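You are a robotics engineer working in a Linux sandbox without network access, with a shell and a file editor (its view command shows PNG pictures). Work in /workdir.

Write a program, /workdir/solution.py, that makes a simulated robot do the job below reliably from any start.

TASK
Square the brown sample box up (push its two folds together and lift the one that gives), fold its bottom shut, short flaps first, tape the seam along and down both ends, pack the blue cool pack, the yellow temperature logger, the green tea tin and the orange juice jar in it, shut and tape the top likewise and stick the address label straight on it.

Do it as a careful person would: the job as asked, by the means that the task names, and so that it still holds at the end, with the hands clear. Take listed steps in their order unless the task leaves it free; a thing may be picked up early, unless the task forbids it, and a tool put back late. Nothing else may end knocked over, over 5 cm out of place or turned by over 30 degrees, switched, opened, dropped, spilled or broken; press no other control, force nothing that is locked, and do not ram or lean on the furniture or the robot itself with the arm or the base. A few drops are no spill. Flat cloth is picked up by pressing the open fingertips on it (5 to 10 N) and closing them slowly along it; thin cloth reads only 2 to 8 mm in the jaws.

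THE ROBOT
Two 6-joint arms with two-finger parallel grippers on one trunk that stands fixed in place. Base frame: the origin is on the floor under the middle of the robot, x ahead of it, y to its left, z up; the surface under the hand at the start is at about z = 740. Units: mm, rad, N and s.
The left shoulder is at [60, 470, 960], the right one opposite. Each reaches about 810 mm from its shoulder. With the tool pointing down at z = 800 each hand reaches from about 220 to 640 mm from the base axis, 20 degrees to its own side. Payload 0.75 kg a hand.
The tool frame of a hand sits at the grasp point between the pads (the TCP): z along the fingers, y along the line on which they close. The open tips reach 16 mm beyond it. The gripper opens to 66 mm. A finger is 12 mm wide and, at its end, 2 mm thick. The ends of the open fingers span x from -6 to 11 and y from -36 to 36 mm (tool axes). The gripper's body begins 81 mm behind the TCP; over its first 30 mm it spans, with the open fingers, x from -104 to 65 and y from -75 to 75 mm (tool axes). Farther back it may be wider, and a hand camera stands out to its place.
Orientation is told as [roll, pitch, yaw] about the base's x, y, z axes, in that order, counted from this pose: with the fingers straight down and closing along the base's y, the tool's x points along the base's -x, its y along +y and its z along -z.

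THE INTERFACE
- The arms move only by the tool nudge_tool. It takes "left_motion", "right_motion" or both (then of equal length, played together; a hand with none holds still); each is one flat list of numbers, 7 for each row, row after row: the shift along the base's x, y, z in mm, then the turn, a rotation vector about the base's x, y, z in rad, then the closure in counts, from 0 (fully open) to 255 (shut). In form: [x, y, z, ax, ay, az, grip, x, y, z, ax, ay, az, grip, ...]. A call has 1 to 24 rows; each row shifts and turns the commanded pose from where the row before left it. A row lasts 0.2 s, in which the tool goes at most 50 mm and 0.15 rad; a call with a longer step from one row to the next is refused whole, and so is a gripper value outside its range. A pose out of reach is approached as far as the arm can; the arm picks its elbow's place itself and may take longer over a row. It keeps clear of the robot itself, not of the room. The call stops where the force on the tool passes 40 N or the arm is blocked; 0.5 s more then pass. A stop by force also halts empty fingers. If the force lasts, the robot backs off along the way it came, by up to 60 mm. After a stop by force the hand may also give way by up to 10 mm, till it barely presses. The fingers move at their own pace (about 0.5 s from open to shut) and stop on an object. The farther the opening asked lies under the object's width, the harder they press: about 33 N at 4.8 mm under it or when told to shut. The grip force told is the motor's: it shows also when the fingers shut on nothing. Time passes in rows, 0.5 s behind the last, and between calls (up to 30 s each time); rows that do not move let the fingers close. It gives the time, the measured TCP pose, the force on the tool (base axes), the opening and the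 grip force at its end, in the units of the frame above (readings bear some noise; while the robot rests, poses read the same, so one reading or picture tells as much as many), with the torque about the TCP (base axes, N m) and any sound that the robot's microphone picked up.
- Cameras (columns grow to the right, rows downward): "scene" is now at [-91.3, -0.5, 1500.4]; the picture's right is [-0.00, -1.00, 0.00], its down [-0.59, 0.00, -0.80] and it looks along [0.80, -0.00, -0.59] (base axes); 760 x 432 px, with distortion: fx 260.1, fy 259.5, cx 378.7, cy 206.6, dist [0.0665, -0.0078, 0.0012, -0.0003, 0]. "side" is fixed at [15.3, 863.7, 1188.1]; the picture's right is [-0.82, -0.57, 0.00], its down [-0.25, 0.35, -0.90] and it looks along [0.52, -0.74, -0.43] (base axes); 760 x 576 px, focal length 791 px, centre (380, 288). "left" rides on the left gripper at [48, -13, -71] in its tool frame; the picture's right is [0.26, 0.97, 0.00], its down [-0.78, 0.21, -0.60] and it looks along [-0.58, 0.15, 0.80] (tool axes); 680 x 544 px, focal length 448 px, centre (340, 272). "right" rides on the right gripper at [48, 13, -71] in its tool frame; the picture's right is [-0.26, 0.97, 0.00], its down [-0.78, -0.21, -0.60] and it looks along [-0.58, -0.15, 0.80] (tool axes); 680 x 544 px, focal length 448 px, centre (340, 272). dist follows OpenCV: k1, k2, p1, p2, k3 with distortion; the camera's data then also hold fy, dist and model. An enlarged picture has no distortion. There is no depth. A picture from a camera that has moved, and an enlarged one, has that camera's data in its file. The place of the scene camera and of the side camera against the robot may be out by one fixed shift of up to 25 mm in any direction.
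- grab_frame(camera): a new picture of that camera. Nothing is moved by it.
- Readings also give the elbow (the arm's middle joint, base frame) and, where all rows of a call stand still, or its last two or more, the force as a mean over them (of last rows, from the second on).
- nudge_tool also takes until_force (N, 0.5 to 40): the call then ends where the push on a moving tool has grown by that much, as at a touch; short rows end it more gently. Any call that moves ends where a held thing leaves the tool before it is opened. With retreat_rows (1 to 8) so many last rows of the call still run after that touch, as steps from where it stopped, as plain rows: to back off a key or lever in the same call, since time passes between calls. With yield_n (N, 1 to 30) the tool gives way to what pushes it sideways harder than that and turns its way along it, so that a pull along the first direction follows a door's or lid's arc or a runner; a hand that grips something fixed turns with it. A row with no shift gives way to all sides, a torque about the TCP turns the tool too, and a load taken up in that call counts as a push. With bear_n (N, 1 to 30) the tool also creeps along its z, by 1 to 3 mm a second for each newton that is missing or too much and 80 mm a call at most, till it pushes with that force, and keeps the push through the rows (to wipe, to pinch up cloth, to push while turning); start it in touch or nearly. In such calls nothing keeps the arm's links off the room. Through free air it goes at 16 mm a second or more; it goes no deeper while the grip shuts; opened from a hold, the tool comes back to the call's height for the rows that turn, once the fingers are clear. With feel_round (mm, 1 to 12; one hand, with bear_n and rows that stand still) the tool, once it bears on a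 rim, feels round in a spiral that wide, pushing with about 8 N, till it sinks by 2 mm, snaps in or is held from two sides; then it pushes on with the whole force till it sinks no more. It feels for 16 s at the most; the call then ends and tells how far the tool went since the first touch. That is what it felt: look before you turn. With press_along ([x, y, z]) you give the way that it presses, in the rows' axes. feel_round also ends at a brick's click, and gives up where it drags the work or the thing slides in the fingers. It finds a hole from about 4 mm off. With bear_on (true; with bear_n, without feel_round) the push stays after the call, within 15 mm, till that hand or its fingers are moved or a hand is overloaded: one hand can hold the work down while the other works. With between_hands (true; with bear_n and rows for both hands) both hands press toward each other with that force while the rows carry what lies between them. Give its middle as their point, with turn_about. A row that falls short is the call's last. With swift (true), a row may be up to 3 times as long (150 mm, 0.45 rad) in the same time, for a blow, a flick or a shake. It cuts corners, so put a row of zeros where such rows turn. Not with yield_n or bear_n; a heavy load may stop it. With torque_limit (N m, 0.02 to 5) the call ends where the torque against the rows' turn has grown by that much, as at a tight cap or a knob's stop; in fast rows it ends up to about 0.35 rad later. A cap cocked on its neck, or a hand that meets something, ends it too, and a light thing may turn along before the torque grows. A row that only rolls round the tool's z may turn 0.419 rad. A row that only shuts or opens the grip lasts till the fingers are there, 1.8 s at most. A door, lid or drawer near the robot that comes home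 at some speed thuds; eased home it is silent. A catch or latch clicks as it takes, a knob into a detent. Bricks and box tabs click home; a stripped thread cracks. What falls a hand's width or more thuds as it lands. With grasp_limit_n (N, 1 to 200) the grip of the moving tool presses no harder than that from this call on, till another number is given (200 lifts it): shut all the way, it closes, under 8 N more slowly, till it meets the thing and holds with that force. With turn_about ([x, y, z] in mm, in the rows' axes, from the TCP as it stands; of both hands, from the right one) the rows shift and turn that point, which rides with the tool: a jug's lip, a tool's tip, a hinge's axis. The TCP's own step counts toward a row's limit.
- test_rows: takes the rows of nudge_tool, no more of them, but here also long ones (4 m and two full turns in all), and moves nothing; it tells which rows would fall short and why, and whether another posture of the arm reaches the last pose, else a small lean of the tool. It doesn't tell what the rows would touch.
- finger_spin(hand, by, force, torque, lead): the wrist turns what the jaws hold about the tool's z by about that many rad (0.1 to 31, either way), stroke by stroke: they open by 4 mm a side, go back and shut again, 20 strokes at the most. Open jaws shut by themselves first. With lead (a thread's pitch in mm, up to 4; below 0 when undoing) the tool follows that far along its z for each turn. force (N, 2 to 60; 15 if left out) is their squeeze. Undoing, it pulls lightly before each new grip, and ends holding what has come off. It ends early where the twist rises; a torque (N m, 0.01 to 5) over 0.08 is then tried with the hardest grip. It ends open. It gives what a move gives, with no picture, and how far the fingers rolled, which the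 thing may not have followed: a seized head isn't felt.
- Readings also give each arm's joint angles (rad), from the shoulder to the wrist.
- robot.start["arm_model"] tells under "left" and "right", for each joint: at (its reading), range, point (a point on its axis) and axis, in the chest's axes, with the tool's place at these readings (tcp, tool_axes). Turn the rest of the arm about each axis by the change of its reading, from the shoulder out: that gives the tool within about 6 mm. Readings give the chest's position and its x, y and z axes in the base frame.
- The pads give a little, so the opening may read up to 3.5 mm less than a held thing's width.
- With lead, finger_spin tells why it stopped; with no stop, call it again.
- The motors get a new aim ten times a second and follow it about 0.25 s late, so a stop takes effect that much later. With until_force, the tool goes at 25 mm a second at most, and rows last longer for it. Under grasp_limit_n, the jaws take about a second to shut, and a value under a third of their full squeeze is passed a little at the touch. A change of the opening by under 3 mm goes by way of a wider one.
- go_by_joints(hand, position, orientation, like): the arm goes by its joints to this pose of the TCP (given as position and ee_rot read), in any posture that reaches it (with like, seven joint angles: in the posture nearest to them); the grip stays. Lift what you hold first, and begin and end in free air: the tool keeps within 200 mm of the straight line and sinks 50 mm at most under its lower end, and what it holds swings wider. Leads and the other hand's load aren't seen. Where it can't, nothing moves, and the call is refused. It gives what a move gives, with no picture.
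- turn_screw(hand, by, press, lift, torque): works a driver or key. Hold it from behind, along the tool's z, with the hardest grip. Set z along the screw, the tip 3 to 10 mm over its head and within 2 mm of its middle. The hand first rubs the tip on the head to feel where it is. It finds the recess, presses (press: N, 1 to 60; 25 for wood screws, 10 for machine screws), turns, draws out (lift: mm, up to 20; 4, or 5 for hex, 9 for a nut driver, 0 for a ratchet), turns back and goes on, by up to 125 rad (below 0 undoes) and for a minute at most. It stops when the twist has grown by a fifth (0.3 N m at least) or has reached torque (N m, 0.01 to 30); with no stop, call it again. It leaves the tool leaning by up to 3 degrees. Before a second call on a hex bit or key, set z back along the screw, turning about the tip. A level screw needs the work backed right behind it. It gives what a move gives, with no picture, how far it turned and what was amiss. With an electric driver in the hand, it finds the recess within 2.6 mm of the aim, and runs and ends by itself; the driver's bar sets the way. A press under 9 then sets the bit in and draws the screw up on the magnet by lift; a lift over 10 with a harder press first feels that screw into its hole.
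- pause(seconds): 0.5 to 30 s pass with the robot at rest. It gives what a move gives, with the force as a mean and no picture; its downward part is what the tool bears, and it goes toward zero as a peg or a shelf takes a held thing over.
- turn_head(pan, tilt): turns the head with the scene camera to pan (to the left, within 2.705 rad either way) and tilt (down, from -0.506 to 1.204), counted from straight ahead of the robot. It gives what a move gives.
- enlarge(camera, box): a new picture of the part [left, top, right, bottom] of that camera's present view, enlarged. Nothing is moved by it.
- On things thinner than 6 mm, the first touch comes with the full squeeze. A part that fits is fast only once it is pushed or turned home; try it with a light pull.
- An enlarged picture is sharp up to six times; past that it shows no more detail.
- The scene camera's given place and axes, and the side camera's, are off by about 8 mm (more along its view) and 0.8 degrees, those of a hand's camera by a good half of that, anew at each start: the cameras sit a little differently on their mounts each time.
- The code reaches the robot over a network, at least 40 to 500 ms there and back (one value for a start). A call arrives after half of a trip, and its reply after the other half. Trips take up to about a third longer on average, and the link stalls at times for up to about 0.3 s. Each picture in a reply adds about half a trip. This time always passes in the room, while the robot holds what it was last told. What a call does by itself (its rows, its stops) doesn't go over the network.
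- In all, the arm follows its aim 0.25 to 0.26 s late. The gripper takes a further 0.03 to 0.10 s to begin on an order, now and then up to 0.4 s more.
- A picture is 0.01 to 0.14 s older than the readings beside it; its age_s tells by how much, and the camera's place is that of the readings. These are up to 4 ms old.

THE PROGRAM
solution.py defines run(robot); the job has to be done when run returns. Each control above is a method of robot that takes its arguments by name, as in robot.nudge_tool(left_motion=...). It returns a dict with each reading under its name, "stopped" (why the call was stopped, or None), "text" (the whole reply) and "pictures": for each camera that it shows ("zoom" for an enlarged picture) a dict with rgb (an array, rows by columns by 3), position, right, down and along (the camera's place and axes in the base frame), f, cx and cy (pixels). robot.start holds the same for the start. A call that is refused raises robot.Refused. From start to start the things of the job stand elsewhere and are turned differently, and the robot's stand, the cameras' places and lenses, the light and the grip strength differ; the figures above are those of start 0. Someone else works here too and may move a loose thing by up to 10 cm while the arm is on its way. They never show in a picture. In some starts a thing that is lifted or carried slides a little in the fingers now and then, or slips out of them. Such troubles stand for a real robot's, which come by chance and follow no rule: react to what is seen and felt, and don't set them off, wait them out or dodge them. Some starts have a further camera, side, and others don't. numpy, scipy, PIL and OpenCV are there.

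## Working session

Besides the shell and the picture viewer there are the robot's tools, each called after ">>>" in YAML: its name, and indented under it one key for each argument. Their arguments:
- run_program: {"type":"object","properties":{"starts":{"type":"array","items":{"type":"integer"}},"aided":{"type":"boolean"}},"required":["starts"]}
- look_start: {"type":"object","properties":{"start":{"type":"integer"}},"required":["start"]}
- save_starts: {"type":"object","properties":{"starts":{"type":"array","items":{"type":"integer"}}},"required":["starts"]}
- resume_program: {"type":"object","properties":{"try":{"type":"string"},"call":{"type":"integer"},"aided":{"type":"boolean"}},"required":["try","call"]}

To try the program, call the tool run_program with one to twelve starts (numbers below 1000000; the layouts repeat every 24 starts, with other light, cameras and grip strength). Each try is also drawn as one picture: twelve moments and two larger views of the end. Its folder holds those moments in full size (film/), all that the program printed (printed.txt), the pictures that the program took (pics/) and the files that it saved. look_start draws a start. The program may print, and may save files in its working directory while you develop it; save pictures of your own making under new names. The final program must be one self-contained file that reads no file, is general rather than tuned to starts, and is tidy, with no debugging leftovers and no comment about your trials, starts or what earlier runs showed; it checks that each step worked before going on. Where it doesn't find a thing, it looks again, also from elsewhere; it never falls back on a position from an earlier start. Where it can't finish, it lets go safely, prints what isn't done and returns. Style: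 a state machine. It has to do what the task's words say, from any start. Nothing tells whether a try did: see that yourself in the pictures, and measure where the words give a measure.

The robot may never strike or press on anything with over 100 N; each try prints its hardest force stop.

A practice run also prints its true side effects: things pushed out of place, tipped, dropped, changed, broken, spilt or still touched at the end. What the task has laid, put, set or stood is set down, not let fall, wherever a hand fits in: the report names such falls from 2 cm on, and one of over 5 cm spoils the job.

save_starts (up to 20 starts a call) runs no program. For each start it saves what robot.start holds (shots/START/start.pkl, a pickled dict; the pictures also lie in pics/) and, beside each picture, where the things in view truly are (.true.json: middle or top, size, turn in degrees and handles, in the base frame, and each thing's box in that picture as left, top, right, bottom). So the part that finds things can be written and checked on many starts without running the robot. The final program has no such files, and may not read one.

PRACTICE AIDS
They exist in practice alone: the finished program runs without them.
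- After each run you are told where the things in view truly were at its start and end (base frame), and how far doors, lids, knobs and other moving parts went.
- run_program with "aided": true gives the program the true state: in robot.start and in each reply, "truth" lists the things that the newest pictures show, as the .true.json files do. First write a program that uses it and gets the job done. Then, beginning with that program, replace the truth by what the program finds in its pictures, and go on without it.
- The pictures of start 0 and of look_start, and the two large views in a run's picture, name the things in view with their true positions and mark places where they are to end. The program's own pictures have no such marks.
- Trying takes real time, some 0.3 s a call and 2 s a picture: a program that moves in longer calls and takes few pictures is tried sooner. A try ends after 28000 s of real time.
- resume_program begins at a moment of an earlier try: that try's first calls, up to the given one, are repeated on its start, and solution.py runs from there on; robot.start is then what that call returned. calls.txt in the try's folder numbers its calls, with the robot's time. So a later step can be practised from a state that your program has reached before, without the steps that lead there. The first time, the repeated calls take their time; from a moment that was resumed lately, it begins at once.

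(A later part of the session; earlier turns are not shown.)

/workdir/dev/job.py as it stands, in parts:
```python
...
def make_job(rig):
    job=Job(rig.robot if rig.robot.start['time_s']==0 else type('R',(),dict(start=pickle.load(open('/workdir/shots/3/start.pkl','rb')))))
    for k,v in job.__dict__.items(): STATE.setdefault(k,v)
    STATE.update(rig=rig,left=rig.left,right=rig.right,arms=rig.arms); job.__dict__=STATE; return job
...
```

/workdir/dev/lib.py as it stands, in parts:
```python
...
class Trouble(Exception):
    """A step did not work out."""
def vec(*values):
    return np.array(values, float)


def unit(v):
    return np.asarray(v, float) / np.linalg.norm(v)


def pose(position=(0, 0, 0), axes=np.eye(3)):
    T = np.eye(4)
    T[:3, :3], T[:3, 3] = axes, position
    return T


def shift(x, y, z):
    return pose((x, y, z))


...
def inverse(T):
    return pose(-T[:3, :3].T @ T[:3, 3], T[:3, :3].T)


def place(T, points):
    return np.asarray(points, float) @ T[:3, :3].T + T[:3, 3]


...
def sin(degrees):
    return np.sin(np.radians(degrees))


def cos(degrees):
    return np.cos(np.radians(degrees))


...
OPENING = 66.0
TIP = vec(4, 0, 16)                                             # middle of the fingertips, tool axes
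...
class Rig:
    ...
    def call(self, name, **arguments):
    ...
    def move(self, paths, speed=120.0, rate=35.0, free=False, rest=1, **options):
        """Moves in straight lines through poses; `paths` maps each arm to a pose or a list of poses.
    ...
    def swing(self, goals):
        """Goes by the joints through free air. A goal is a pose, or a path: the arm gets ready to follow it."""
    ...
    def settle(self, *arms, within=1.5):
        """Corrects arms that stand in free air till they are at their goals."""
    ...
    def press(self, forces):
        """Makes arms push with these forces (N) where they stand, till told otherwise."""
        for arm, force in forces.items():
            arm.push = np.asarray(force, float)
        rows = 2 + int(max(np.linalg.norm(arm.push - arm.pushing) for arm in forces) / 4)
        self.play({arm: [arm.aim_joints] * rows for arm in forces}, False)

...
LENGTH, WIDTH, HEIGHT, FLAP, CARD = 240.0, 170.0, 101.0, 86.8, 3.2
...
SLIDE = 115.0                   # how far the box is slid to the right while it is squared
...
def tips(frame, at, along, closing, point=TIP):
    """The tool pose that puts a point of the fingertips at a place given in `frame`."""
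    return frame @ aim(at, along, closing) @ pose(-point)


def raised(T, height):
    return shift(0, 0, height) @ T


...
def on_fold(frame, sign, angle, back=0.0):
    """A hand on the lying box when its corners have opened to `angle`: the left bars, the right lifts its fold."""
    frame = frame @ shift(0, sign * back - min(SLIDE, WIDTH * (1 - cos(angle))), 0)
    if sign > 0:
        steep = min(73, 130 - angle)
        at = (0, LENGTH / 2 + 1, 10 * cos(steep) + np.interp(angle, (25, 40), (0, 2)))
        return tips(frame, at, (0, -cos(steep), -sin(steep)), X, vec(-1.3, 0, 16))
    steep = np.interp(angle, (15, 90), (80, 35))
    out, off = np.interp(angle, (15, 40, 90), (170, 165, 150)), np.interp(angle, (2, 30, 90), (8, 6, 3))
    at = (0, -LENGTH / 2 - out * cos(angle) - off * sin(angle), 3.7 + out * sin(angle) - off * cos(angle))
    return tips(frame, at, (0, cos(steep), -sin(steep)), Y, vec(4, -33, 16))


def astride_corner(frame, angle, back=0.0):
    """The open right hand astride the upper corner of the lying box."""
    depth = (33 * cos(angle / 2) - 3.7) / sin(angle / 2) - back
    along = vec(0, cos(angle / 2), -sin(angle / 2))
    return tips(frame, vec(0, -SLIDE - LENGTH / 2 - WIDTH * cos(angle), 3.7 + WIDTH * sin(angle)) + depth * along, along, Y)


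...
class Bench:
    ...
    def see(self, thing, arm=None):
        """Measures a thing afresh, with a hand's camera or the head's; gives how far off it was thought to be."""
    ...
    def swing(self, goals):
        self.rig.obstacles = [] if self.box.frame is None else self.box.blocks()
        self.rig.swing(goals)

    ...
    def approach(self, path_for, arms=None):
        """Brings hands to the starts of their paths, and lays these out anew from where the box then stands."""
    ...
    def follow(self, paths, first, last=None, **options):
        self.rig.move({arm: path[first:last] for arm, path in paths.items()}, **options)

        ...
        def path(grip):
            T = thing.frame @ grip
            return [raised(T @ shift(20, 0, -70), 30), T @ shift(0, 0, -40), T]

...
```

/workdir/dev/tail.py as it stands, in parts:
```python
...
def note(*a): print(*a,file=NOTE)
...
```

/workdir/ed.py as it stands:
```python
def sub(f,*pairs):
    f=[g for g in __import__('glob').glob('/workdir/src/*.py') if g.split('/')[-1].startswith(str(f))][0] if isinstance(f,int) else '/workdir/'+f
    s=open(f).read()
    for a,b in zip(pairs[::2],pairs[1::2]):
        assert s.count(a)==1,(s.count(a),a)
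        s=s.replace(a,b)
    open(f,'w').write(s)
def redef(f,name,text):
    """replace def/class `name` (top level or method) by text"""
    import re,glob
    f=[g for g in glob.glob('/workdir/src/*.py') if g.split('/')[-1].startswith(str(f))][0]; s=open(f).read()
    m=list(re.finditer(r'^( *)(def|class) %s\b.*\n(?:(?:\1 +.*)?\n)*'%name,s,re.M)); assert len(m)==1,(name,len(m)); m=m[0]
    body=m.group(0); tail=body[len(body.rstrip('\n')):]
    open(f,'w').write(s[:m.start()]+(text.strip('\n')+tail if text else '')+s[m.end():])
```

>>> run_program:
  starts: [3,0,9]
  aided: true

```text
start 3: the program ran to its end; ended at 121 s after 65 calls; force stops 0; side effects: parcel is still touched; parcel right is still touched; parcel left is still touched; picture: runs/036_start3/film.png
truly, at the start (base frame, mm): brown sample box middle [415.0, 170.0, 742.0], turned -90.0 degrees; blue cool pack middle [585.0, 454.0, 752.0], turned 176.0 degrees; brown sample box inside top [370.0, 170.0, 828.0], turned -90.0 degrees; yellow temperature logger middle [416.0, 466.0, 750.0], turned -163.0 degrees; green tea tin middle [301.0, 328.0, 760.0], turned 100.0 degrees; orange juice jar middle [407.0, 358.0, 770.0], turned 14.0 degrees; address label middle [410.0, -390.0, 815.0], turned -90.0 degrees; brown sample box back bottom flap middle [321.0, 0.0, 752.0], turned to 0.0 degrees (shut 90.0, open 0.0); brown sample box back wall middle [415.0, 0.0, 752.0], turned to 178.0 degrees (shut 90.0, open 0.0); brown sample box back top flap middle [509.0, 0.0, 752.0], turned to 0.0 degrees (shut 90.0, open 0.0); brown sample box front bottom flap middle [321.0, 170.0, 742.0], turned to 0.0 degrees (shut 90.0, open 0.0); brown sample box left bottom flap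 middle [325.0, 205.0, 749.0], turned to 0.0 degrees (shut 90.0, open 0.0); brown sample box left wall middle [415.0, 205.0, 749.0], turned to 2.0 degrees (shut 90.0, open 0.0); red tape gun middle [424.0, -233.0, 769.0], turned 5.0 degrees; brown sample box front top flap middle [509.0, 170.0, 742.0], turned to 0.0 degrees (shut 90.0, open 0.0); brown sample box left top flap middle [505.0, 205.0, 749.0], turned to 0.0 degrees (shut 90.0, open 0.0)
truly, at the end (base frame, mm): brown sample box middle [421.0, 176.0, 742.0], turned -91.0 degrees; blue cool pack middle [585.0, 454.0, 752.0], turned 176.0 degrees; brown sample box inside top [376.0, 177.0, 829.0], turned -91.0 degrees; yellow temperature logger middle [416.0, 466.0, 750.0], turned -163.0 degrees; green tea tin middle [301.0, 328.0, 760.0], turned 100.0 degrees; orange juice jar middle [408.0, 358.0, 770.0], turned 15.0 degrees; address label middle [410.0, -390.0, 815.0], turned -90.0 degrees; brown sample box back wall middle [417.0, 6.0, 752.0], turned to 178.0 degrees (shut 90.0, open 0.0); brown sample box left wall middle [421.0, 211.0, 749.0], turned to 2.0 degrees (shut 90.0, open 0.0); brown sample box right bottom flap middle [327.0, -27.0, 745.0], turned to 0.1 degrees (shut 90.0, open 0.0); brown sample box left top flap middle [511.0, 210.0, 749.0], turned to 0.0 degrees (shut 90.0, open 0.0); brown sample box back top flap middle [511.0, 5.0, 752.0], turned to 0.0 degrees (shut 90.0, open 0.0); brown sample box back bottom flap middle [324.0, 8.0, 752.0], turned to 0.0 degrees (shut 90.0, open 0.0); brown sample box left bottom flap middle [331.0, 213.0, 749.0], turned to 0.0 degrees (shut 90.0, open 0.0); red tape gun middle [424.0, -233.0, 769.0], turned 5.0 degrees; brown sample box front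 top flap middle [514.0, 175.0, 742.0], turned to 0.0 degrees (shut 90.0, open 0.0)
truly, parts that move: brown sample box back bottom flap turns from 90 (shut) to 0 (open) degrees: 0 at the start, 0 to 0 on the way, 0 at the end; brown sample box back wall turns from 90 (shut) to 0 (open) degrees: 178 at the start, 177.9 to 178 on the way, 178 at the end; brown sample box back top flap turns from 90 (shut) to 0 (open) degrees: 0 at the start, 0 to 0 on the way, 0 at the end; brown sample box front bottom flap turns from 90 (shut) to 0 (open) degrees: 0 at the start, 0 to 0.1 on the way, 0.1 at the end; brown sample box left bottom flap turns from 90 (shut) to 0 (open) degrees: 0 at the start, 0 to 0 on the way, 0 at the end; brown sample box left wall turns from 90 (shut) to 0 (open) degrees: 2 at the start, 2 to 2.1 on the way, 2 at the end; brown sample box front top flap turns from 90 (shut) to 0 (open) degrees: 0 at the start, 0 to 0 on the way, 0 at the end; brown sample box left top flap turns from 90 (shut) to 0 (open) degrees: 0 at the start, 0 to 0 on the way, 0 at the end
ended in square_up lying call 65
EXC Trouble('the box stayed flat') [('main', 1801), ('square_up', 1461)]
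real 143 cpu 12

start 0: the program ran to its end; ended at 97 s after 60 calls; force stops 0; side effects: parcel is still touched; parcel right is still touched; parcel left is still touched; picture: runs/036_start0/film.png
truly, at the start (base frame, mm): brown sample box middle [489.0, 138.0, 742.0], turned -100.0 degrees; blue cool pack middle [582.0, 355.0, 752.0], turned 25.0 degrees; brown sample box inside top [445.0, 146.0, 828.0], turned -100.0 degrees; yellow temperature logger middle [520.0, 529.0, 750.0], turned -2.0 degrees; green tea tin middle [444.0, 345.0, 760.0], turned -58.0 degrees; orange juice jar middle [375.0, 510.0, 770.0], turned 165.0 degrees; address label middle [561.0, -421.0, 815.0], turned -66.0 degrees; brown sample box back bottom flap middle [367.0, -13.0, 752.0], turned to 0.0 degrees (shut 90.0, open 0.0); brown sample box right bottom flap middle [364.0, -48.0, 745.0], turned to -0.0 degrees (shut 90.0, open 0.0); brown sample box back wall middle [459.0, -29.0, 752.0], turned to 178.0 degrees (shut 90.0, open 0.0); brown sample box back top flap middle [551.0, -45.0, 752.0], turned to 0.0 degrees (shut 90.0, open 0.0); brown sample box front bottom flap middle [396.0, 155.0, 742.0], turned to 0.0 degrees (shut 90.0, open 0.0); brown sample box left bottom flap middle [406.0, 189.0, 749.0], turned to 0.0 degrees (shut 90.0, open 0.0); brown sample box left wall middle [495.0, 173.0, 749.0], turned to 2.0 degrees (shut 90.0, open 0.0); brown sample box front top flap middle [581.0, 122.0, 742.0], turned to 0.0 degrees (shut 90.0, open 0.0); brown sample box left top flap middle [583.0, 157.0, 749.0], turned to 0.0 degrees (shut 90.0, open 0.0)
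truly, at the end (base frame, mm): brown sample box middle [488.0, 138.0, 742.0], turned -99.0 degrees; blue cool pack middle [582.0, 355.0, 752.0], turned 25.0 degrees; brown sample box inside top [444.0, 145.0, 829.0], turned -99.0 degrees; yellow temperature logger middle [520.0, 529.0, 750.0], turned -2.0 degrees; green tea tin middle [444.0, 345.0, 760.0], turned -58.0 degrees; orange juice jar middle [375.0, 510.0, 770.0], turned 165.0 degrees; address label middle [561.0, -421.0, 815.0], turned -66.0 degrees; brown sample box back wall middle [461.0, -29.0, 753.0], turned to 177.9 degrees (shut 90.0, open 0.0); brown sample box left wall middle [493.0, 173.0, 749.0], turned to 2.1 degrees (shut 90.0, open 0.0); brown sample box right bottom flap middle [367.0, -50.0, 746.0], turned to -0.0 degrees (shut 90.0, open 0.0); brown sample box left top flap middle [582.0, 159.0, 749.0], turned to 0.0 degrees (shut 90.0, open 0.0); brown sample box back bottom flap middle [369.0, -15.0, 753.0], turned to 0.0 degrees (shut 90.0, open 0.0); brown sample box back top flap middle [554.0, -44.0, 752.0], turned to 0.0 degrees (shut 90.0, open 0.0); brown sample box left bottom flap middle [404.0, 187.0, 750.0], turned to 0.0 degrees (shut 90.0, open 0.0); brown sample box front top flap middle [580.0, 124.0, 742.0], turned to 0.3 degrees (shut 90.0, open 0.0); brown sample box front bottom flap middle [395.0, 153.0, 743.0], turned to 0.0 degrees (shut 90.0, open 0.0)
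truly, parts that move: brown sample box back bottom flap turns from 90 (shut) to 0 (open) degrees: 0 at the start, 0 to 0 on the way, 0 at the end; brown sample box right bottom flap turns from 90 (shut) to 0 (open) degrees: -0 at the start, -0 to -0 on the way, -0 at the end; brown sample box back wall turns from 90 (shut) to 0 (open) degrees: 178 at the start, 177.9 to 178 on the way, 177.9 at the end; brown sample box back top flap turns from 90 (shut) to 0 (open) degrees: 0 at the start, 0 to 0 on the way, 0 at the end; brown sample box front bottom flap turns from 90 (shut) to 0 (open) degrees: 0 at the start, 0 to 0 on the way, 0 at the end; brown sample box left bottom flap turns from 90 (shut) to 0 (open) degrees: 0 at the start, 0 to 0 on the way, 0 at the end; brown sample box left wall turns from 90 (shut) to 0 (open) degrees: 2 at the start, 2 to 2.1 on the way, 2.1 at the end; brown sample box front top flap turns from 90 (shut) to 0 (open) degrees: 0 at the start, 0 to 0.3 on the way, 0.3 at the end
ended in square_up lying call 60
EXC Trouble('the box stayed flat') [('main', 1801), ('square_up', 1461)]
real 117 cpu 10

start 9: the program ran to its end; ended at 99 s after 65 calls; force stops 0; side effects: parcel is still touched; parcel right is still touched; parcel left is still touched; picture: runs/036_start9/film.png
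truly, at the start (base frame, mm): brown sample box middle [380.0, 17.0, 742.0], turned -94.0 degrees; blue cool pack middle [487.0, 307.0, 752.0], turned 177.0 degrees; brown sample box inside top [336.0, 20.0, 828.0], turned -94.0 degrees; yellow temperature logger middle [428.0, 439.0, 750.0], turned 36.0 degrees; green tea tin middle [298.0, 250.0, 760.0], turned 47.0 degrees; orange juice jar middle [451.0, 192.0, 770.0], turned 19.0 degrees; address label middle [454.0, -576.0, 815.0], turned -57.0 degrees; brown sample box back bottom flap middle [274.0, -146.0, 752.0], turned to 0.0 degrees (shut 90.0, open 0.0); brown sample box left wall middle [383.0, 52.0, 749.0], turned to 2.0 degrees (shut 90.0, open 0.0); brown sample box left bottom flap middle [293.0, 58.0, 749.0], turned to 0.0 degrees (shut 90.0, open 0.0); brown sample box back wall middle [368.0, -153.0, 752.0], turned to 178.0 degrees (shut 90.0, open 0.0); brown sample box front bottom flap middle [287.0, 24.0, 742.0], turned to 0.0 degrees (shut 90.0, open 0.0); brown sample box left top flap middle [472.0, 45.0, 749.0], turned to 0.0 degrees (shut 90.0, open 0.0); brown sample box front top flap middle [474.0, 10.0, 742.0], turned to 0.0 degrees (shut 90.0, open 0.0); brown sample box back top flap middle [461.0, -160.0, 752.0], turned to 0.0 degrees (shut 90.0, open 0.0)
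truly, at the end (base frame, mm): brown sample box middle [366.0, 8.0, 742.0], turned -94.0 degrees; blue cool pack middle [487.0, 307.0, 752.0], turned 177.0 degrees; brown sample box inside top [322.0, 11.0, 829.0], turned -94.0 degrees; yellow temperature logger middle [428.0, 439.0, 750.0], turned 36.0 degrees; green tea tin middle [298.0, 250.0, 760.0], turned 47.0 degrees; orange juice jar middle [451.0, 192.0, 770.0], turned 19.0 degrees; address label middle [454.0, -576.0, 815.0], turned -57.0 degrees; brown sample box back wall middle [354.0, -162.0, 753.0], turned to 177.9 degrees (shut 90.0, open 0.0); brown sample box left wall middle [369.0, 43.0, 749.0], turned to 2.1 degrees (shut 90.0, open 0.0); brown sample box back top flap middle [447.0, -169.0, 753.0], turned to 0.0 degrees (shut 90.0, open 0.0); brown sample box left bottom flap middle [279.0, 49.0, 749.0], turned to 0.0 degrees (shut 90.0, open 0.0); brown sample box left top flap middle [459.0, 36.0, 749.0], turned to 0.0 degrees (shut 90.0, open 0.0); brown sample box back bottom flap middle [260.0, -155.0, 753.0], turned to 0.0 degrees (shut 90.0, open 0.0); brown sample box front bottom flap middle [273.0, 15.0, 742.0], turned to 0.1 degrees (shut 90.0, open 0.0); brown sample box front top flap middle [460.0, 1.0, 742.0], turned to 0.1 degrees (shut 90.0, open 0.0); red tape gun middle [511.0, -348.0, 769.0], turned -11.0 degrees
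truly, parts that move: brown sample box back bottom flap turns from 90 (shut) to 0 (open) degrees: 0 at the start, 0 to 0 on the way, 0 at the end; brown sample box left wall turns from 90 (shut) to 0 (open) degrees: 2 at the start, 2 to 2.1 on the way, 2.1 at the end; brown sample box left bottom flap turns from 90 (shut) to 0 (open) degrees: 0 at the start, 0 to 0 on the way, 0 at the end; brown sample box back wall turns from 90 (shut) to 0 (open) degrees: 178 at the start, 177.9 to 178 on the way, 177.9 at the end; brown sample box front bottom flap turns from 90 (shut) to 0 (open) degrees: 0 at the start, 0 to 0.1 on the way, 0.1 at the end; brown sample box left top flap turns from 90 (shut) to 0 (open) degrees: 0 at the start, 0 to 0 on the way, 0 at the end; brown sample box front top flap turns from 90 (shut) to 0 (open) degrees: 0 at the start, 0 to 0.1 on the way, 0.1 at the end; brown sample box back top flap turns from 90 (shut) to 0 (open) degrees: 0 at the start, 0 to 0 on the way, 0 at the end
ended in square_up lying call 65
EXC Trouble('the box stayed flat') [('main', 1801), ('square_up', 1461)]
real 124 cpu 10
```

```bash
cd /workdir && grep -h span runs/036*/notes.txt; ./lg 036_3 58 65 b | cut -c1-200; cat dev/e7.py | head -60
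```

```text
span 414.5943785086552 415.6534086738774
span 414.59520260275747 415.64047312321895
span 413.9096510225719 414.90675614859293
59 106 l tip [  0.  130.9  14.2] off [ 0.  -0.1 -1.2] r[ 0.   0.  -0.1] F[-1.9  0.4  1.6] w66 q4 0.64 | r tip [   1.3 -264.3   22. ] off [ 1.2 -1.5  0.6] r[-0.1 -0.1 -0.2] F[0.5 0.6 2. ] w66 q4 0.86
60 108 l tip [ -0.6 130.8   1.9] off [-0.6 -0.2  0.6] r[ 0.   0.1 -0.2] F[-1.9  3.3  5. ] w66 q4 0.61 | r tip [   0.2 -263.9    6.7] off [ 0.2 -1.1 -0.7] r[-0.2  0.1 -0.2] F[-1.1 -0.9  3. ] w66 q4 0.8
61 109 l tip [  0.3 130.2   1.7] off [0.4 4.2 0.4] r[0.1 0.2 0.7] F[-9.5  8.9 14.4] w65 q4 0.61 | r tip [   0.8 -262.9    5.7] off [ 0.7 -5.1 -1.6] r[-0.6  0.2 -0.4] F[ -9.5 -13.5  10.8] w66 q4 0.85
62 111 l tip [  2.8 128.2   1.7] off [2.9 2.2 0.3] r[ 0.4 -0.2  0.3] F[-7.3 26.2 17.3] w66 q4 0.61 | r tip [  -2.  -252.4    7.5] off [-1.8  5.5  0.2] r[-0.3 -0.2  0.7] F[ -8.8 -27.3   1.5] w66 q4 0.8
63 114 l tip [  3.7 126.7   1.9] off [3.8 4.2 0.5] r[ 0.2 -0.   0.5] F[-7.9 25.2 14.5] w66 q4 0.61 | r tip [   0.2 -252.6   34.6] off [ 0.4  6.4 -3. ] r[-0.3 -0.2  0.6] F[ -4.8 -19.9  -4.2] w66 q4 0.9
64 117 l tip [  5.2 119.2   1.8] off [5.5 8.9 0.5] r[ 0.5 -0.2  0.5] F[-4.7 22.4 10.2] w66 q4 0.61 | r tip [   0.1 -255.8   77.6] off [ 0.2  3.3 -0.4] r[-0.2 -0.6  0.7] F[ 5.2 -7.2 -0.6] w66 q4 0.88
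65 120 l tip [  2.2 125.2   2. ] off [ 2.1 -0.8  0.6] r[-0.1  0.1  0.5] F[ 4.1  3.2 -2.7] w66 q4 0.61 | r tip [  -1.  -255.7    7.9] off [-1.   2.1  0.5] r[-0.2  0.2  0.6] F[ -6.6 -13.3   4.1] w66 q4 
def main(rig,S,tag):
    F=S['flat']; L,R=rig.arms; y=F[:3,1]
    lp=lambda y,z,el:F@aim((0,y,z),(0,-cos(el),-sin(el)),X)@shift(1.3,0,-16)
    rp=lambda y,z,el:F@aim((0,y,z),(0,cos(el),-sin(el)),Y)@shift(-4,33,-16)
    def rep(t):
        side(rig,F[:3,3]+60*Z); I=inverse(F)
        print(t,'lw',TRUTH['left wall']['now'],'tilt',TRUTH.get('brown sample box',{}).get('tilt'),place(I@L.now,(-1.3,0,16)),L.force,place(I@R.now,(4,-33,16)),R.force)
    rig.swing({L:lp(213,100,88),R:rp(-213,100,80)})
    rig.move({L:lp(212,12,88),R:rp(-212,12,80)},free=True,speed=60); rig.settle(L,R)
    rig.move({L:lp(212,0,88),R:rp(-212,1,80)},speed=30)
    def at(th):
        s=-min(130,170*(1-cos(th))); el=np.interp(th,[15,90],[80,35]); r=np.interp(th,[2,15,40,90],[170,170,165,150]); d=np.interp(th,[2,30,90],[8,6,3])
        return lp(207+s,np.interp(th,[20,80],[0,6]),min(88,130-th)),rp(-35+s-r*cos(th)-d*sin(th),3.7+r*sin(th)-d*cos(th),el)
    rig.move(dict(zip((L,R),at(2))),speed=30); rig.press({L:-20*y,R:20*y}); rep(2)
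    def go(a,b,f):
        u=unit(y*(240+170*cos(b))-Z*170*sin(b)*.5); L.push,R.push=-f*y,f*u
        P=[at(t) for t in np.linspace(a,b,int(abs(b-a)/3)+1)[1:]]; rig.move({L:[p[0] for p in P],R:[p[1] for p in P]},speed=15 if b<20 else 50); rep(b)
    go(2,6,20); go(6,15,15)
    if TRUTH['left wall']['now']<5 and not DRY: return
    go(15,55,5); go(55,90,3); go(90,97,3); mark(rig,'sq',**S)
    L.push=R.push=0*y
    rig.move({R:shift(0,-90,30)@R.goal},speed=40); rep('free')
    rig.call('pause',seconds=10); rep('10s')
```

```bash
cd /workdir && grep '==' runs/036_start3/notes.txt; cat > dev/x1.py <<'E'
def main(rig,S,tag):
    job=make_job(rig); L,R=rig.arms; box=job.box
    L.opening=R.opening=OPENING
    def lp(back,z,el): return tips(F,(0,121+back,z+10*cos(el)),(0,-cos(el),-sin(el)),X,vec(-1.3,0,16))
    def rp(back,z,el,kind):
        if kind=='V': return tips(F,(0,-290-back,z),(0,cos(el),-sin(el)),Y,vec(4,-33,16))
        return tips(F,(0,-291-back,z),(0,cos(el),-sin(el)),-X,vec(-1.3,0,16))
    last=None
    for kind,rel,rz in (('V',80,8),('V',70,9.5),('V',86,8),('A',92,2),('A',68,10)):
        for lel in (88,80,73,66):
            F=box.frame; y=F[:3,1]
            if kind!=last:
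                if last: rig.move({a:raised(a.goal,100) for a in (L,R)})
                job.swing({L:[lp(6,100,lel),lp(6,0,lel)],R:[rp(6,100,rel,kind),rp(6,0,rel,kind)]}); last=kind
                rig.move({L:lp(6,14,lel),R:rp(6,20,rel,kind)},free=True,speed=70); rig.settle(L,R,within=2.5)
            L.push=-2*Z
            rig.move({L:lp(5,0,lel),R:rp(5,rz,rel,kind)},speed=30)
            rig.move({L:lp(-1,0,lel),R:rp(-3,rz,rel,kind)},speed=30)
            rig.press({L:-20*y-4*Z,R:20*y-1.5*Z})
            ref=(4,-33,16) if kind=='V' else (-1.3,0,16)
            pos=lambda:np.r_[place(inverse(F)@L.now,(-1.3,0,16))[1:],place(inverse(F)@R.now,ref)[1:]]
            p0=pos()
            rig.move({R:rp(-3,rz+16,rel,kind)},speed=15); p1=pos()
            rig.call('grab_frame',camera='scene')
            print(kind,rel,rz,'L',lel,p0,p1,'lw',TRUTH.get('left wall',{}).get('now'),TRUTH.get('back wall',{}).get('now'),R.force[1])
            L.push=R.push=0*Z
            rig.move({L:[lp(0,0,lel),lp(8,5,lel)],R:[rp(0,rz,rel,kind),rp(12,rz+2,rel,kind)]},speed=20); job.see(box)
E
./b dev/job.py dev/x1.py
```

```text
== survey lying call 0 t 0 cpu 1
== make_room lying call 46 t 83 cpu 10
== square_up lying call 56 t 99 cpu 11
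```

>>> resume_program:
  try: "036_start3"
  call: 56
  aided: true

```text
start 3: the program ran to its end; ended at 334 s after 145 calls; force stops 0; side effects: none; picture: runs/037_start3/film.png
truly, at the start (base frame, mm): brown sample box middle [415.0, 170.0, 742.0], turned -90.0 degrees; blue cool pack middle [585.0, 454.0, 752.0], turned 176.0 degrees; brown sample box inside top [370.0, 170.0, 828.0], turned -90.0 degrees; yellow temperature logger middle [416.0, 466.0, 750.0], turned -163.0 degrees; green tea tin middle [301.0, 328.0, 760.0], turned 100.0 degrees; orange juice jar middle [407.0, 358.0, 770.0], turned 14.0 degrees; address label middle [410.0, -390.0, 815.0], turned -90.0 degrees; brown sample box back bottom flap middle [321.0, 0.0, 752.0], turned to 0.0 degrees (shut 90.0, open 0.0); brown sample box back wall middle [415.0, 0.0, 752.0], turned to 178.0 degrees (shut 90.0, open 0.0); brown sample box back top flap middle [509.0, 0.0, 752.0], turned to 0.0 degrees (shut 90.0, open 0.0); brown sample box front bottom flap middle [321.0, 170.0, 742.0], turned to 0.0 degrees (shut 90.0, open 0.0); brown sample box left bottom flap middle [325.0, 205.0, 749.0], turned to 0.0 degrees (shut 90.0, open 0.0); brown sample box left wall middle [415.0, 205.0, 749.0], turned to 2.0 degrees (shut 90.0, open 0.0); red tape gun middle [424.0, -233.0, 769.0], turned 5.0 degrees; brown sample box front top flap middle [509.0, 170.0, 742.0], turned to 0.0 degrees (shut 90.0, open 0.0); brown sample box left top flap middle [505.0, 205.0, 749.0], turned to 0.0 degrees (shut 90.0, open 0.0)
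truly, at the end (base frame, mm): brown sample box middle [451.0, 185.0, 742.0], turned -94.0 degrees; blue cool pack middle [585.0, 454.0, 752.0], turned 176.0 degrees; brown sample box inside top [406.0, 188.0, 828.0], turned -94.0 degrees; yellow temperature logger middle [416.0, 466.0, 750.0], turned -163.0 degrees; green tea tin middle [301.0, 339.0, 760.0], turned 97.0 degrees; orange juice jar middle [439.0, 374.0, 770.0], turned 29.0 degrees; address label middle [410.0, -390.0, 815.0], turned -90.0 degrees; brown sample box left wall middle [453.0, 220.0, 749.0], turned to 2.0 degrees (shut 90.0, open 0.0); red tape gun middle [424.0, -233.0, 769.0], turned 5.0 degrees; brown sample box right wall middle [436.0, -20.0, 745.0], turned to 2.0 degrees (shut 90.0, open 0.0); brown sample box left bottom flap middle [364.0, 226.0, 749.0], turned to 0.0 degrees (shut 90.0, open 0.0); brown sample box left top flap middle [543.0, 213.0, 749.0], turned to 0.0 degrees (shut 90.0, open 0.0); brown sample box right bottom flap middle [346.0, -13.0, 745.0], turned to 0.1 degrees (shut 90.0, open 0.0); brown sample box back wall middle [439.0, 15.0, 752.0], turned to 178.0 degrees (shut 90.0, open 0.0); brown sample box front bottom flap middle [357.0, 192.0, 742.0], turned to 0.2 degrees (shut 90.0, open 0.0); brown sample box front top flap middle [544.0, 178.0, 742.0], turned to 0.2 degrees (shut 90.0, open 0.0)
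truly, parts that move: brown sample box back bottom flap turns from 90 (shut) to 0 (open) degrees: 0 at the start, 0 to 0.1 on the way, 0.1 at the end; brown sample box back wall turns from 90 (shut) to 0 (open) degrees: 178 at the start, 172.1 to 178 on the way, 178 at the end; brown sample box back top flap turns from 90 (shut) to 0 (open) degrees: 0 at the start, 0 to 0.1 on the way, 0.1 at the end; brown sample box front bottom flap turns from 90 (shut) to 0 (open) degrees: 0 at the start, 0 to 0.2 on the way, 0.2 at the end; brown sample box left bottom flap turns from 90 (shut) to 0 (open) degrees: 0 at the start, 0 to 0 on the way, 0 at the end; brown sample box left wall turns from 90 (shut) to 0 (open) degrees: 2 at the start, 2 to 7.9 on the way, 2 at the end; brown sample box front top flap turns from 90 (shut) to 0 (open) degrees: 0 at the start, 0 to 0.2 on the way, 0.2 at the end; brown sample box left top flap turns from 90 (shut) to 0 (open) degrees: 0 at the start, 0 to 0 on the way, 0 at the end
V 80 8 L 88 [ 123.9    0.7 -285.7    7.5] [ 123.7    0.7 -285.8   17.3] lw 2.0 178.0 -22.5
V 80 8 L 80 [ 123.7    1.8 -285.     7.5] [ 123.3    1.8 -285.1   16.8] lw 2.0 178.0 -22.5
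V 80 8 L 73 [ 124.4    3.3 -283.8    7. ] [ 124.1    3.2 -283.7   17.7] lw 2.0 178.0 -20.1
V 80 8 L 66 [ 124.1    4.5 -283.6    7.9] [ 123.9    4.5 -283.6   16.1] lw 5.4 174.6 -21.0
V 70 9.5 L 88 [ 125.7    0.8 -284.2    8.9] [ 125.4    0.7 -284.4   17.5] lw 2.0 178.0 -19.4
V 70 9.5 L 80 [ 122.6    2.2 -286.2    7.7] [ 122.5    2.2 -285.5   18.7] lw 5.9 174.1 -20.9
V 70 9.5 L 73 [ 124.6    3.3 -283.8    8.5] [ 124.2    3.3 -283.3   17.8] lw 5.9 174.1 -20.5
V 70 9.5 L 66 [ 124.7    4.7 -283.4    7.9] [ 124.1    4.6 -283.2   19.3] lw 6.4 173.6 -18.0
V 86 8 L 88 [ 126.8    0.8 -285.3    7.1] [ 126.5    0.8 -285.6   15.2] lw 3.8 176.2 -22.3
V 86 8 L 80 [ 123.6    2.1 -286.7    6.8] [ 123.5    2.1 -286.6   14.3] lw 3.3 176.7 -21.1
V 86 8 L 73 [ 125.     3.3 -283.5    7.6] [ 124.8    3.2 -283.1   17.6] lw 5.1 174.9 -19.5
V 86 8 L 66 [ 124.1    4.5 -283.7    8.6] [ 124.     4.5 -283.2   18.1] lw 5.2 174.8 -19.8
A 92 2 L 88 [ 125.4    0.9 -290.     2.3] [ 125.3    0.9 -289.7   11.7] lw 2.0 178.0 -24.9
A 92 2 L 80 [ 125.     2.6 -289.6    1.7] [ 125.3    2.4 -288.4   12.2] lw 5.8 174.3 -24.6
A 92 2 L 73 [ 124.9    3.2 -289.1    2.4] [ 124.8    3.2 -288.2   12. ] lw 5.8 174.3 -23.0
A 92 2 L 66 [ 126.2    4.7 -287.3    3.2] [ 126.     4.7 -286.6   14.4] lw 6.6 173.3 -23.7
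A 68 10 L 88 [ 125.2    0.5 -286.4    8.4] [ 125.     0.5 -285.7   23. ] lw 6.8 173.2 -18.8
A 68 10 L 80 [ 124.4    2.  -285.6   10.5] [ 123.7    1.7 -285.7   21.9] lw 6.4 173.6 -19.8
A 68 10 L 73 [ 124.1    3.2 -285.4    9.4] [ 123.4    3.6 -285.2   22.7] lw 6.7 173.3 -20.7
A 68 10 L 66 [ 124.6    4.5 -285.    10.9] [ 124.3    4.5 -283.7   25.4] lw 7.9 172.1 -17.5
real 251 cpu 6
```

```bash
cd /workdir && grep '==' runs/036_start0/notes.txt; python3 - <<'E'
from ed import *
sub('dev/x1.py',"""(('V',80,8),('V',70,9.5),('V',86,8),('A',92,2),('A',68,10))""","""(('V',80,1.6),('V',83,6),('V',78,9.5),('V',78,12),('V',80,1.6))""","(88,80,73,66)","(69,65,60)")
E
./b dev/job.py dev/x1.py
```

```text
== survey lying call 0 t 0 cpu 1
== make_room lying call 46 t 73 cpu 9
== square_up lying call 48 t 75 cpu 9
```

>>> resume_program:
  try: "036_start0"
  call: 48
  aided: true

```text
start 0: the program ran to its end; ended at 225 s after 107 calls; force stops 0; side effects: parcel back is still touched; picture: runs/038_start0/film.png
truly, at the start (base frame, mm): brown sample box middle [489.0, 138.0, 742.0], turned -100.0 degrees; blue cool pack middle [582.0, 355.0, 752.0], turned 25.0 degrees; brown sample box inside top [445.0, 146.0, 828.0], turned -100.0 degrees; yellow temperature logger middle [520.0, 529.0, 750.0], turned -2.0 degrees; green tea tin middle [444.0, 345.0, 760.0], turned -58.0 degrees; orange juice jar middle [375.0, 510.0, 770.0], turned 165.0 degrees; address label middle [561.0, -421.0, 815.0], turned -66.0 degrees; brown sample box back bottom flap middle [367.0, -13.0, 752.0], turned to 0.0 degrees (shut 90.0, open 0.0); brown sample box right bottom flap middle [364.0, -48.0, 745.0], turned to -0.0 degrees (shut 90.0, open 0.0); brown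 sample box back wall middle [459.0, -29.0, 752.0], turned to 178.0 degrees (shut 90.0, open 0.0); brown sample box back top flap middle [551.0, -45.0, 752.0], turned to 0.0 degrees (shut 90.0, open 0.0); brown sample box front bottom flap middle [396.0, 155.0, 742.0], turned to 0.0 degrees (shut 90.0, open 0.0); brown sample box left bottom flap middle [406.0, 189.0, 749.0], turned to 0.0 degrees (shut 90.0, open 0.0); brown sample box left wall middle [495.0, 173.0, 749.0], turned to 2.0 degrees (shut 90.0, open 0.0); brown sample box front top flap middle [581.0, 122.0, 742.0], turned to 0.0 degrees (shut 90.0, open 0.0); brown sample box left top flap middle [583.0, 157.0, 749.0], turned to 0.0 degrees (shut 90.0, open 0.0)
truly, at the end (base frame, mm): brown sample box middle [473.0, 138.0, 743.0], turned -92.0 degrees; blue cool pack middle [582.0, 355.0, 752.0], turned 25.0 degrees; brown sample box inside top [429.0, 139.0, 830.0], turned -92.0 degrees; yellow temperature logger middle [520.0, 529.0, 750.0], turned -2.0 degrees; green tea tin middle [444.0, 345.0, 760.0], turned -58.0 degrees; orange juice jar middle [375.0, 510.0, 770.0], turned 165.0 degrees; address label middle [561.0, -421.0, 815.0], turned -66.0 degrees; brown sample box back wall middle [468.0, -31.0, 751.0], turned to 178.0 degrees (shut 90.0, open 0.0); brown sample box left wall middle [475.0, 173.0, 750.0], turned to 2.0 degrees (shut 90.0, open 0.0); brown sample box right bottom flap middle [377.0, -64.0, 744.0], turned to 0.2 degrees (shut 90.0, open 0.0); brown sample box back top flap middle [562.0, -34.0, 751.0], turned to 0.0 degrees (shut 90.0, open 0.0); brown sample box left top flap middle [564.0, 171.0, 750.0], turned to 0.0 degrees (shut 90.0, open 0.0); brown sample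 box back bottom flap middle [374.0, -29.0, 751.0], turned to 0.0 degrees (shut 90.0, open 0.0); brown sample box left bottom flap middle [385.0, 176.0, 750.0], turned to -0.0 degrees (shut 90.0, open 0.0); brown sample box front top flap middle [567.0, 136.0, 743.0], turned to 0.2 degrees (shut 90.0, open 0.0); brown sample box front bottom flap middle [380.0, 141.0, 743.0], turned to 0.3 degrees (shut 90.0, open 0.0)
truly, parts that move: brown sample box back bottom flap turns from 90 (shut) to 0 (open) degrees: 0 at the start, 0 to 0 on the way, 0 at the end; brown sample box right bottom flap turns from 90 (shut) to 0 (open) degrees: -0 at the start, -0 to 0.2 on the way, 0.2 at the end; brown sample box back wall turns from 90 (shut) to 0 (open) degrees: 178 at the start, 172.9 to 178 on the way, 178 at the end; brown sample box back top flap turns from 90 (shut) to 0 (open) degrees: 0 at the start, 0 to 0 on the way, 0 at the end; brown sample box front bottom flap turns from 90 (shut) to 0 (open) degrees: 0 at the start, 0 to 0.3 on the way, 0.3 at the end; brown sample box left bottom flap turns from 90 (shut) to 0 (open) degrees: 0 at the start, 0 to 0 on the way, -0 at the end; brown sample box left wall turns from 90 (shut) to 0 (open) degrees: 2 at the start, 2 to 7.1 on the way, 2 at the end; brown sample box front top flap turns from 90 (shut) to 0 (open) degrees: 0 at the start, 0 to 0.2 on the way, 0.2 at the end
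V 80 1.6 L 69 [ 123.5    4.1 -284.3    4.7] [ 123.4    4.1 -284.3   13.7] lw 2.0 178.0 -21.3
V 80 1.6 L 65 [ 124.4    4.9 -283.4    2.2] [ 124.4    4.8 -283.    13.9] lw 6.3 173.7 -20.0
V 80 1.6 L 60 [ 126.3    6.2 -281.7    3.6] [ 126.2    6.4 -281.6   12.8] lw 2.0 178.0 -19.6
V 83 6 L 69 [ 123.7    6.1 -284.9    7.6] [ 123.6    6.  -284.7   16.4] lw 2.0 178.0 -22.1
V 83 6 L 65 [ 123.8    5.2 -284.6    7.3] [ 124.     5.1 -283.8   17. ] lw 6.0 174.0 -20.3
V 83 6 L 60 [ 126.1    5.9 -282.6    7.5] [ 125.9    5.7 -282.8   15.2] lw 2.0 178.0 -22.3
V 78 9.5 L 69 [ 122.7    4.8 -286.1    8.3] [ 122.9    4.8 -285.    18.3] lw 5.9 174.1 -22.4
V 78 9.5 L 65 [ 123.9    5.1 -284.3    8.6] [ 124.     5.  -283.8   18.4] lw 6.3 173.7 -20.9
V 78 9.5 L 60 [ 124.1    5.9 -284.6    8.5] [ 123.6    6.3 -284.6   17.4] lw 2.1 178.0 -21.1
V 78 12 L 69 [ 122.7    5.8 -286.2    9.9] [ 123.1    5.7 -284.7   20.5] lw 5.7 174.3 -21.5
V 78 12 L 65 [ 123.7    4.9 -284.2   10.1] [ 123.8    4.7 -283.3   23.3] lw 7.1 172.9 -18.2
V 78 12 L 60 [ 124.6    6.3 -283.8    8.9] [ 124.1    6.2 -283.1   22.7] lw 6.6 173.4 -19.3
V 80 1.6 L 69 [ 123.     5.4 -285.4    1.4] [ 123.5    4.8 -284.9   10.7] lw 2.0 178.0 -16.7
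V 80 1.6 L 65 [ 125.5    5.  -283.6    0.3] [ 123.9    4.8 -284.     6.6] lw 3.0 176.9 -20.6
V 80 1.6 L 60 [ 124.4    5.6 -283.5    0.7] [ 123.9    6.  -284.1    8.2] lw 3.4 176.6 -20.2
real 151 cpu 4
```

```bash
cd /workdir
python3 - <<'E'
from ed import *
sub(55,"min(73, 130 - angle)","min(65, 130 - angle)")
redef(60,'square_up','''
    def open_corners(self, first, last, force, down, speed, over=0.0):
        """Lifts the right fold from one angle of the corners to another while both hands push the folds together."""
        frame, along = self.box.frame, self.box.frame[:3, 1]
        self.left.push = -force * along - down * Z
        self.right.push = force * unit(along * (LENGTH + WIDTH * cos(last)) - Z * WIDTH * sin(last) / 2)
        angles = np.linspace(first, last, abs(last - first) // 3 + 1)[1:]
        self.rig.move({self.left: [on_fold(frame, 1, angle) for angle in angles],
                       self.right: [raised(on_fold(frame, -1, angle), over) for angle in angles]}, speed=speed)

    def fold_gives(self, over):
        """Squeezes the flat box, the right fingertip so far over the table, and lifts; tells whether it opens."""
        def span():
            return np.linalg.norm(place(left.now, TIP) - place(right.now, (4, -33, 8)))

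        rig, left, right, frame = self.rig, self.left, self.right, self.box.frame
        left.push = -2 * Z
        for back in (5, -1):
            rig.move({left: on_fold(frame, 1, 2, back), right: raised(on_fold(frame, -1, 2, back), over)}, speed=30)
        rig.press({left: -20 * frame[:3, 1] - 5 * Z, right: 20 * frame[:3, 1] - 1.5 * Z})
        flat = span()
        self.open_corners(2, 12, 20, 5, 15, over)
        self.open_corners(12, 30, 12, 2, 25, over)
        note('span',over,flat,span())
        return span() < flat - 4

    def square_up(self):
        box, rig, left, right = self.box, self.rig, self.left, self.right
        left.opening = right.opening = OPENING
        for over in (0, 10, 0, 8, 0, 12, 0):        # pushing level with the fold loosens a box that stays flat
            paths = self.approach(lambda sign: [raised(on_fold(box.frame, sign, 2, 5), height) for height in (100, 14, 0)])
            self.follow(paths, 1, 2, speed=70, free=True)
            rig.settle(left, right, within=2.5)
            if self.fold_gives(over) and not over:
                break
            self.open_corners(30, 2, 3, 2, 40, over)
            left.push = right.push = np.zeros(3)
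            rig.move({arm: path[::-1] for arm, path in paths.items()}, speed=70)
        else:
            raise Trouble("the box stays flat")
        self.open_corners(30, 55, 5, 0, 50)
        self.open_corners(55, 95, 3, 0, 50)
        frame, along = box.frame, box.frame[:3, 1]
        left.push, right.push = np.zeros(3), -2 * Z
        rig.move({left: [pose(along * out + Z * up) @ left.goal for out, up in ((25, 25), (100, 100), (180, 160))],
                  right: astride_corner(frame, 92)}, speed=80)
        rig.move({right: [astride_corner(frame, angle) for angle in range(95, 135, 4)]}, speed=60)
        right.push = np.zeros(3)
        rig.move({right: [astride_corner(frame, angle, (131 - angle) * 0.4) for angle in range(127, 84, -4)]
                  + [pose(50 * Z - 60 * along) @ astride_corner(frame, 85, 20)]}, speed=60)
        box.frame, box.shape, box.play = frame @ shift(0, -SLIDE - 60, 0), vec(81, 0, 0, 0, 0), vec(20, 0, 0, 0, 0)
        self.see(box)
        return "stand_up"
''')
E
./b dev/job.py; ./dry.py 3 | tail -1; ./dry.py 0 | tail -1; ./dry.py 9 | tail -1
```

```text
dry ok 410 calls 734 s
dry ok 403 calls 730 s
dry ok 409 calls 743 s
```

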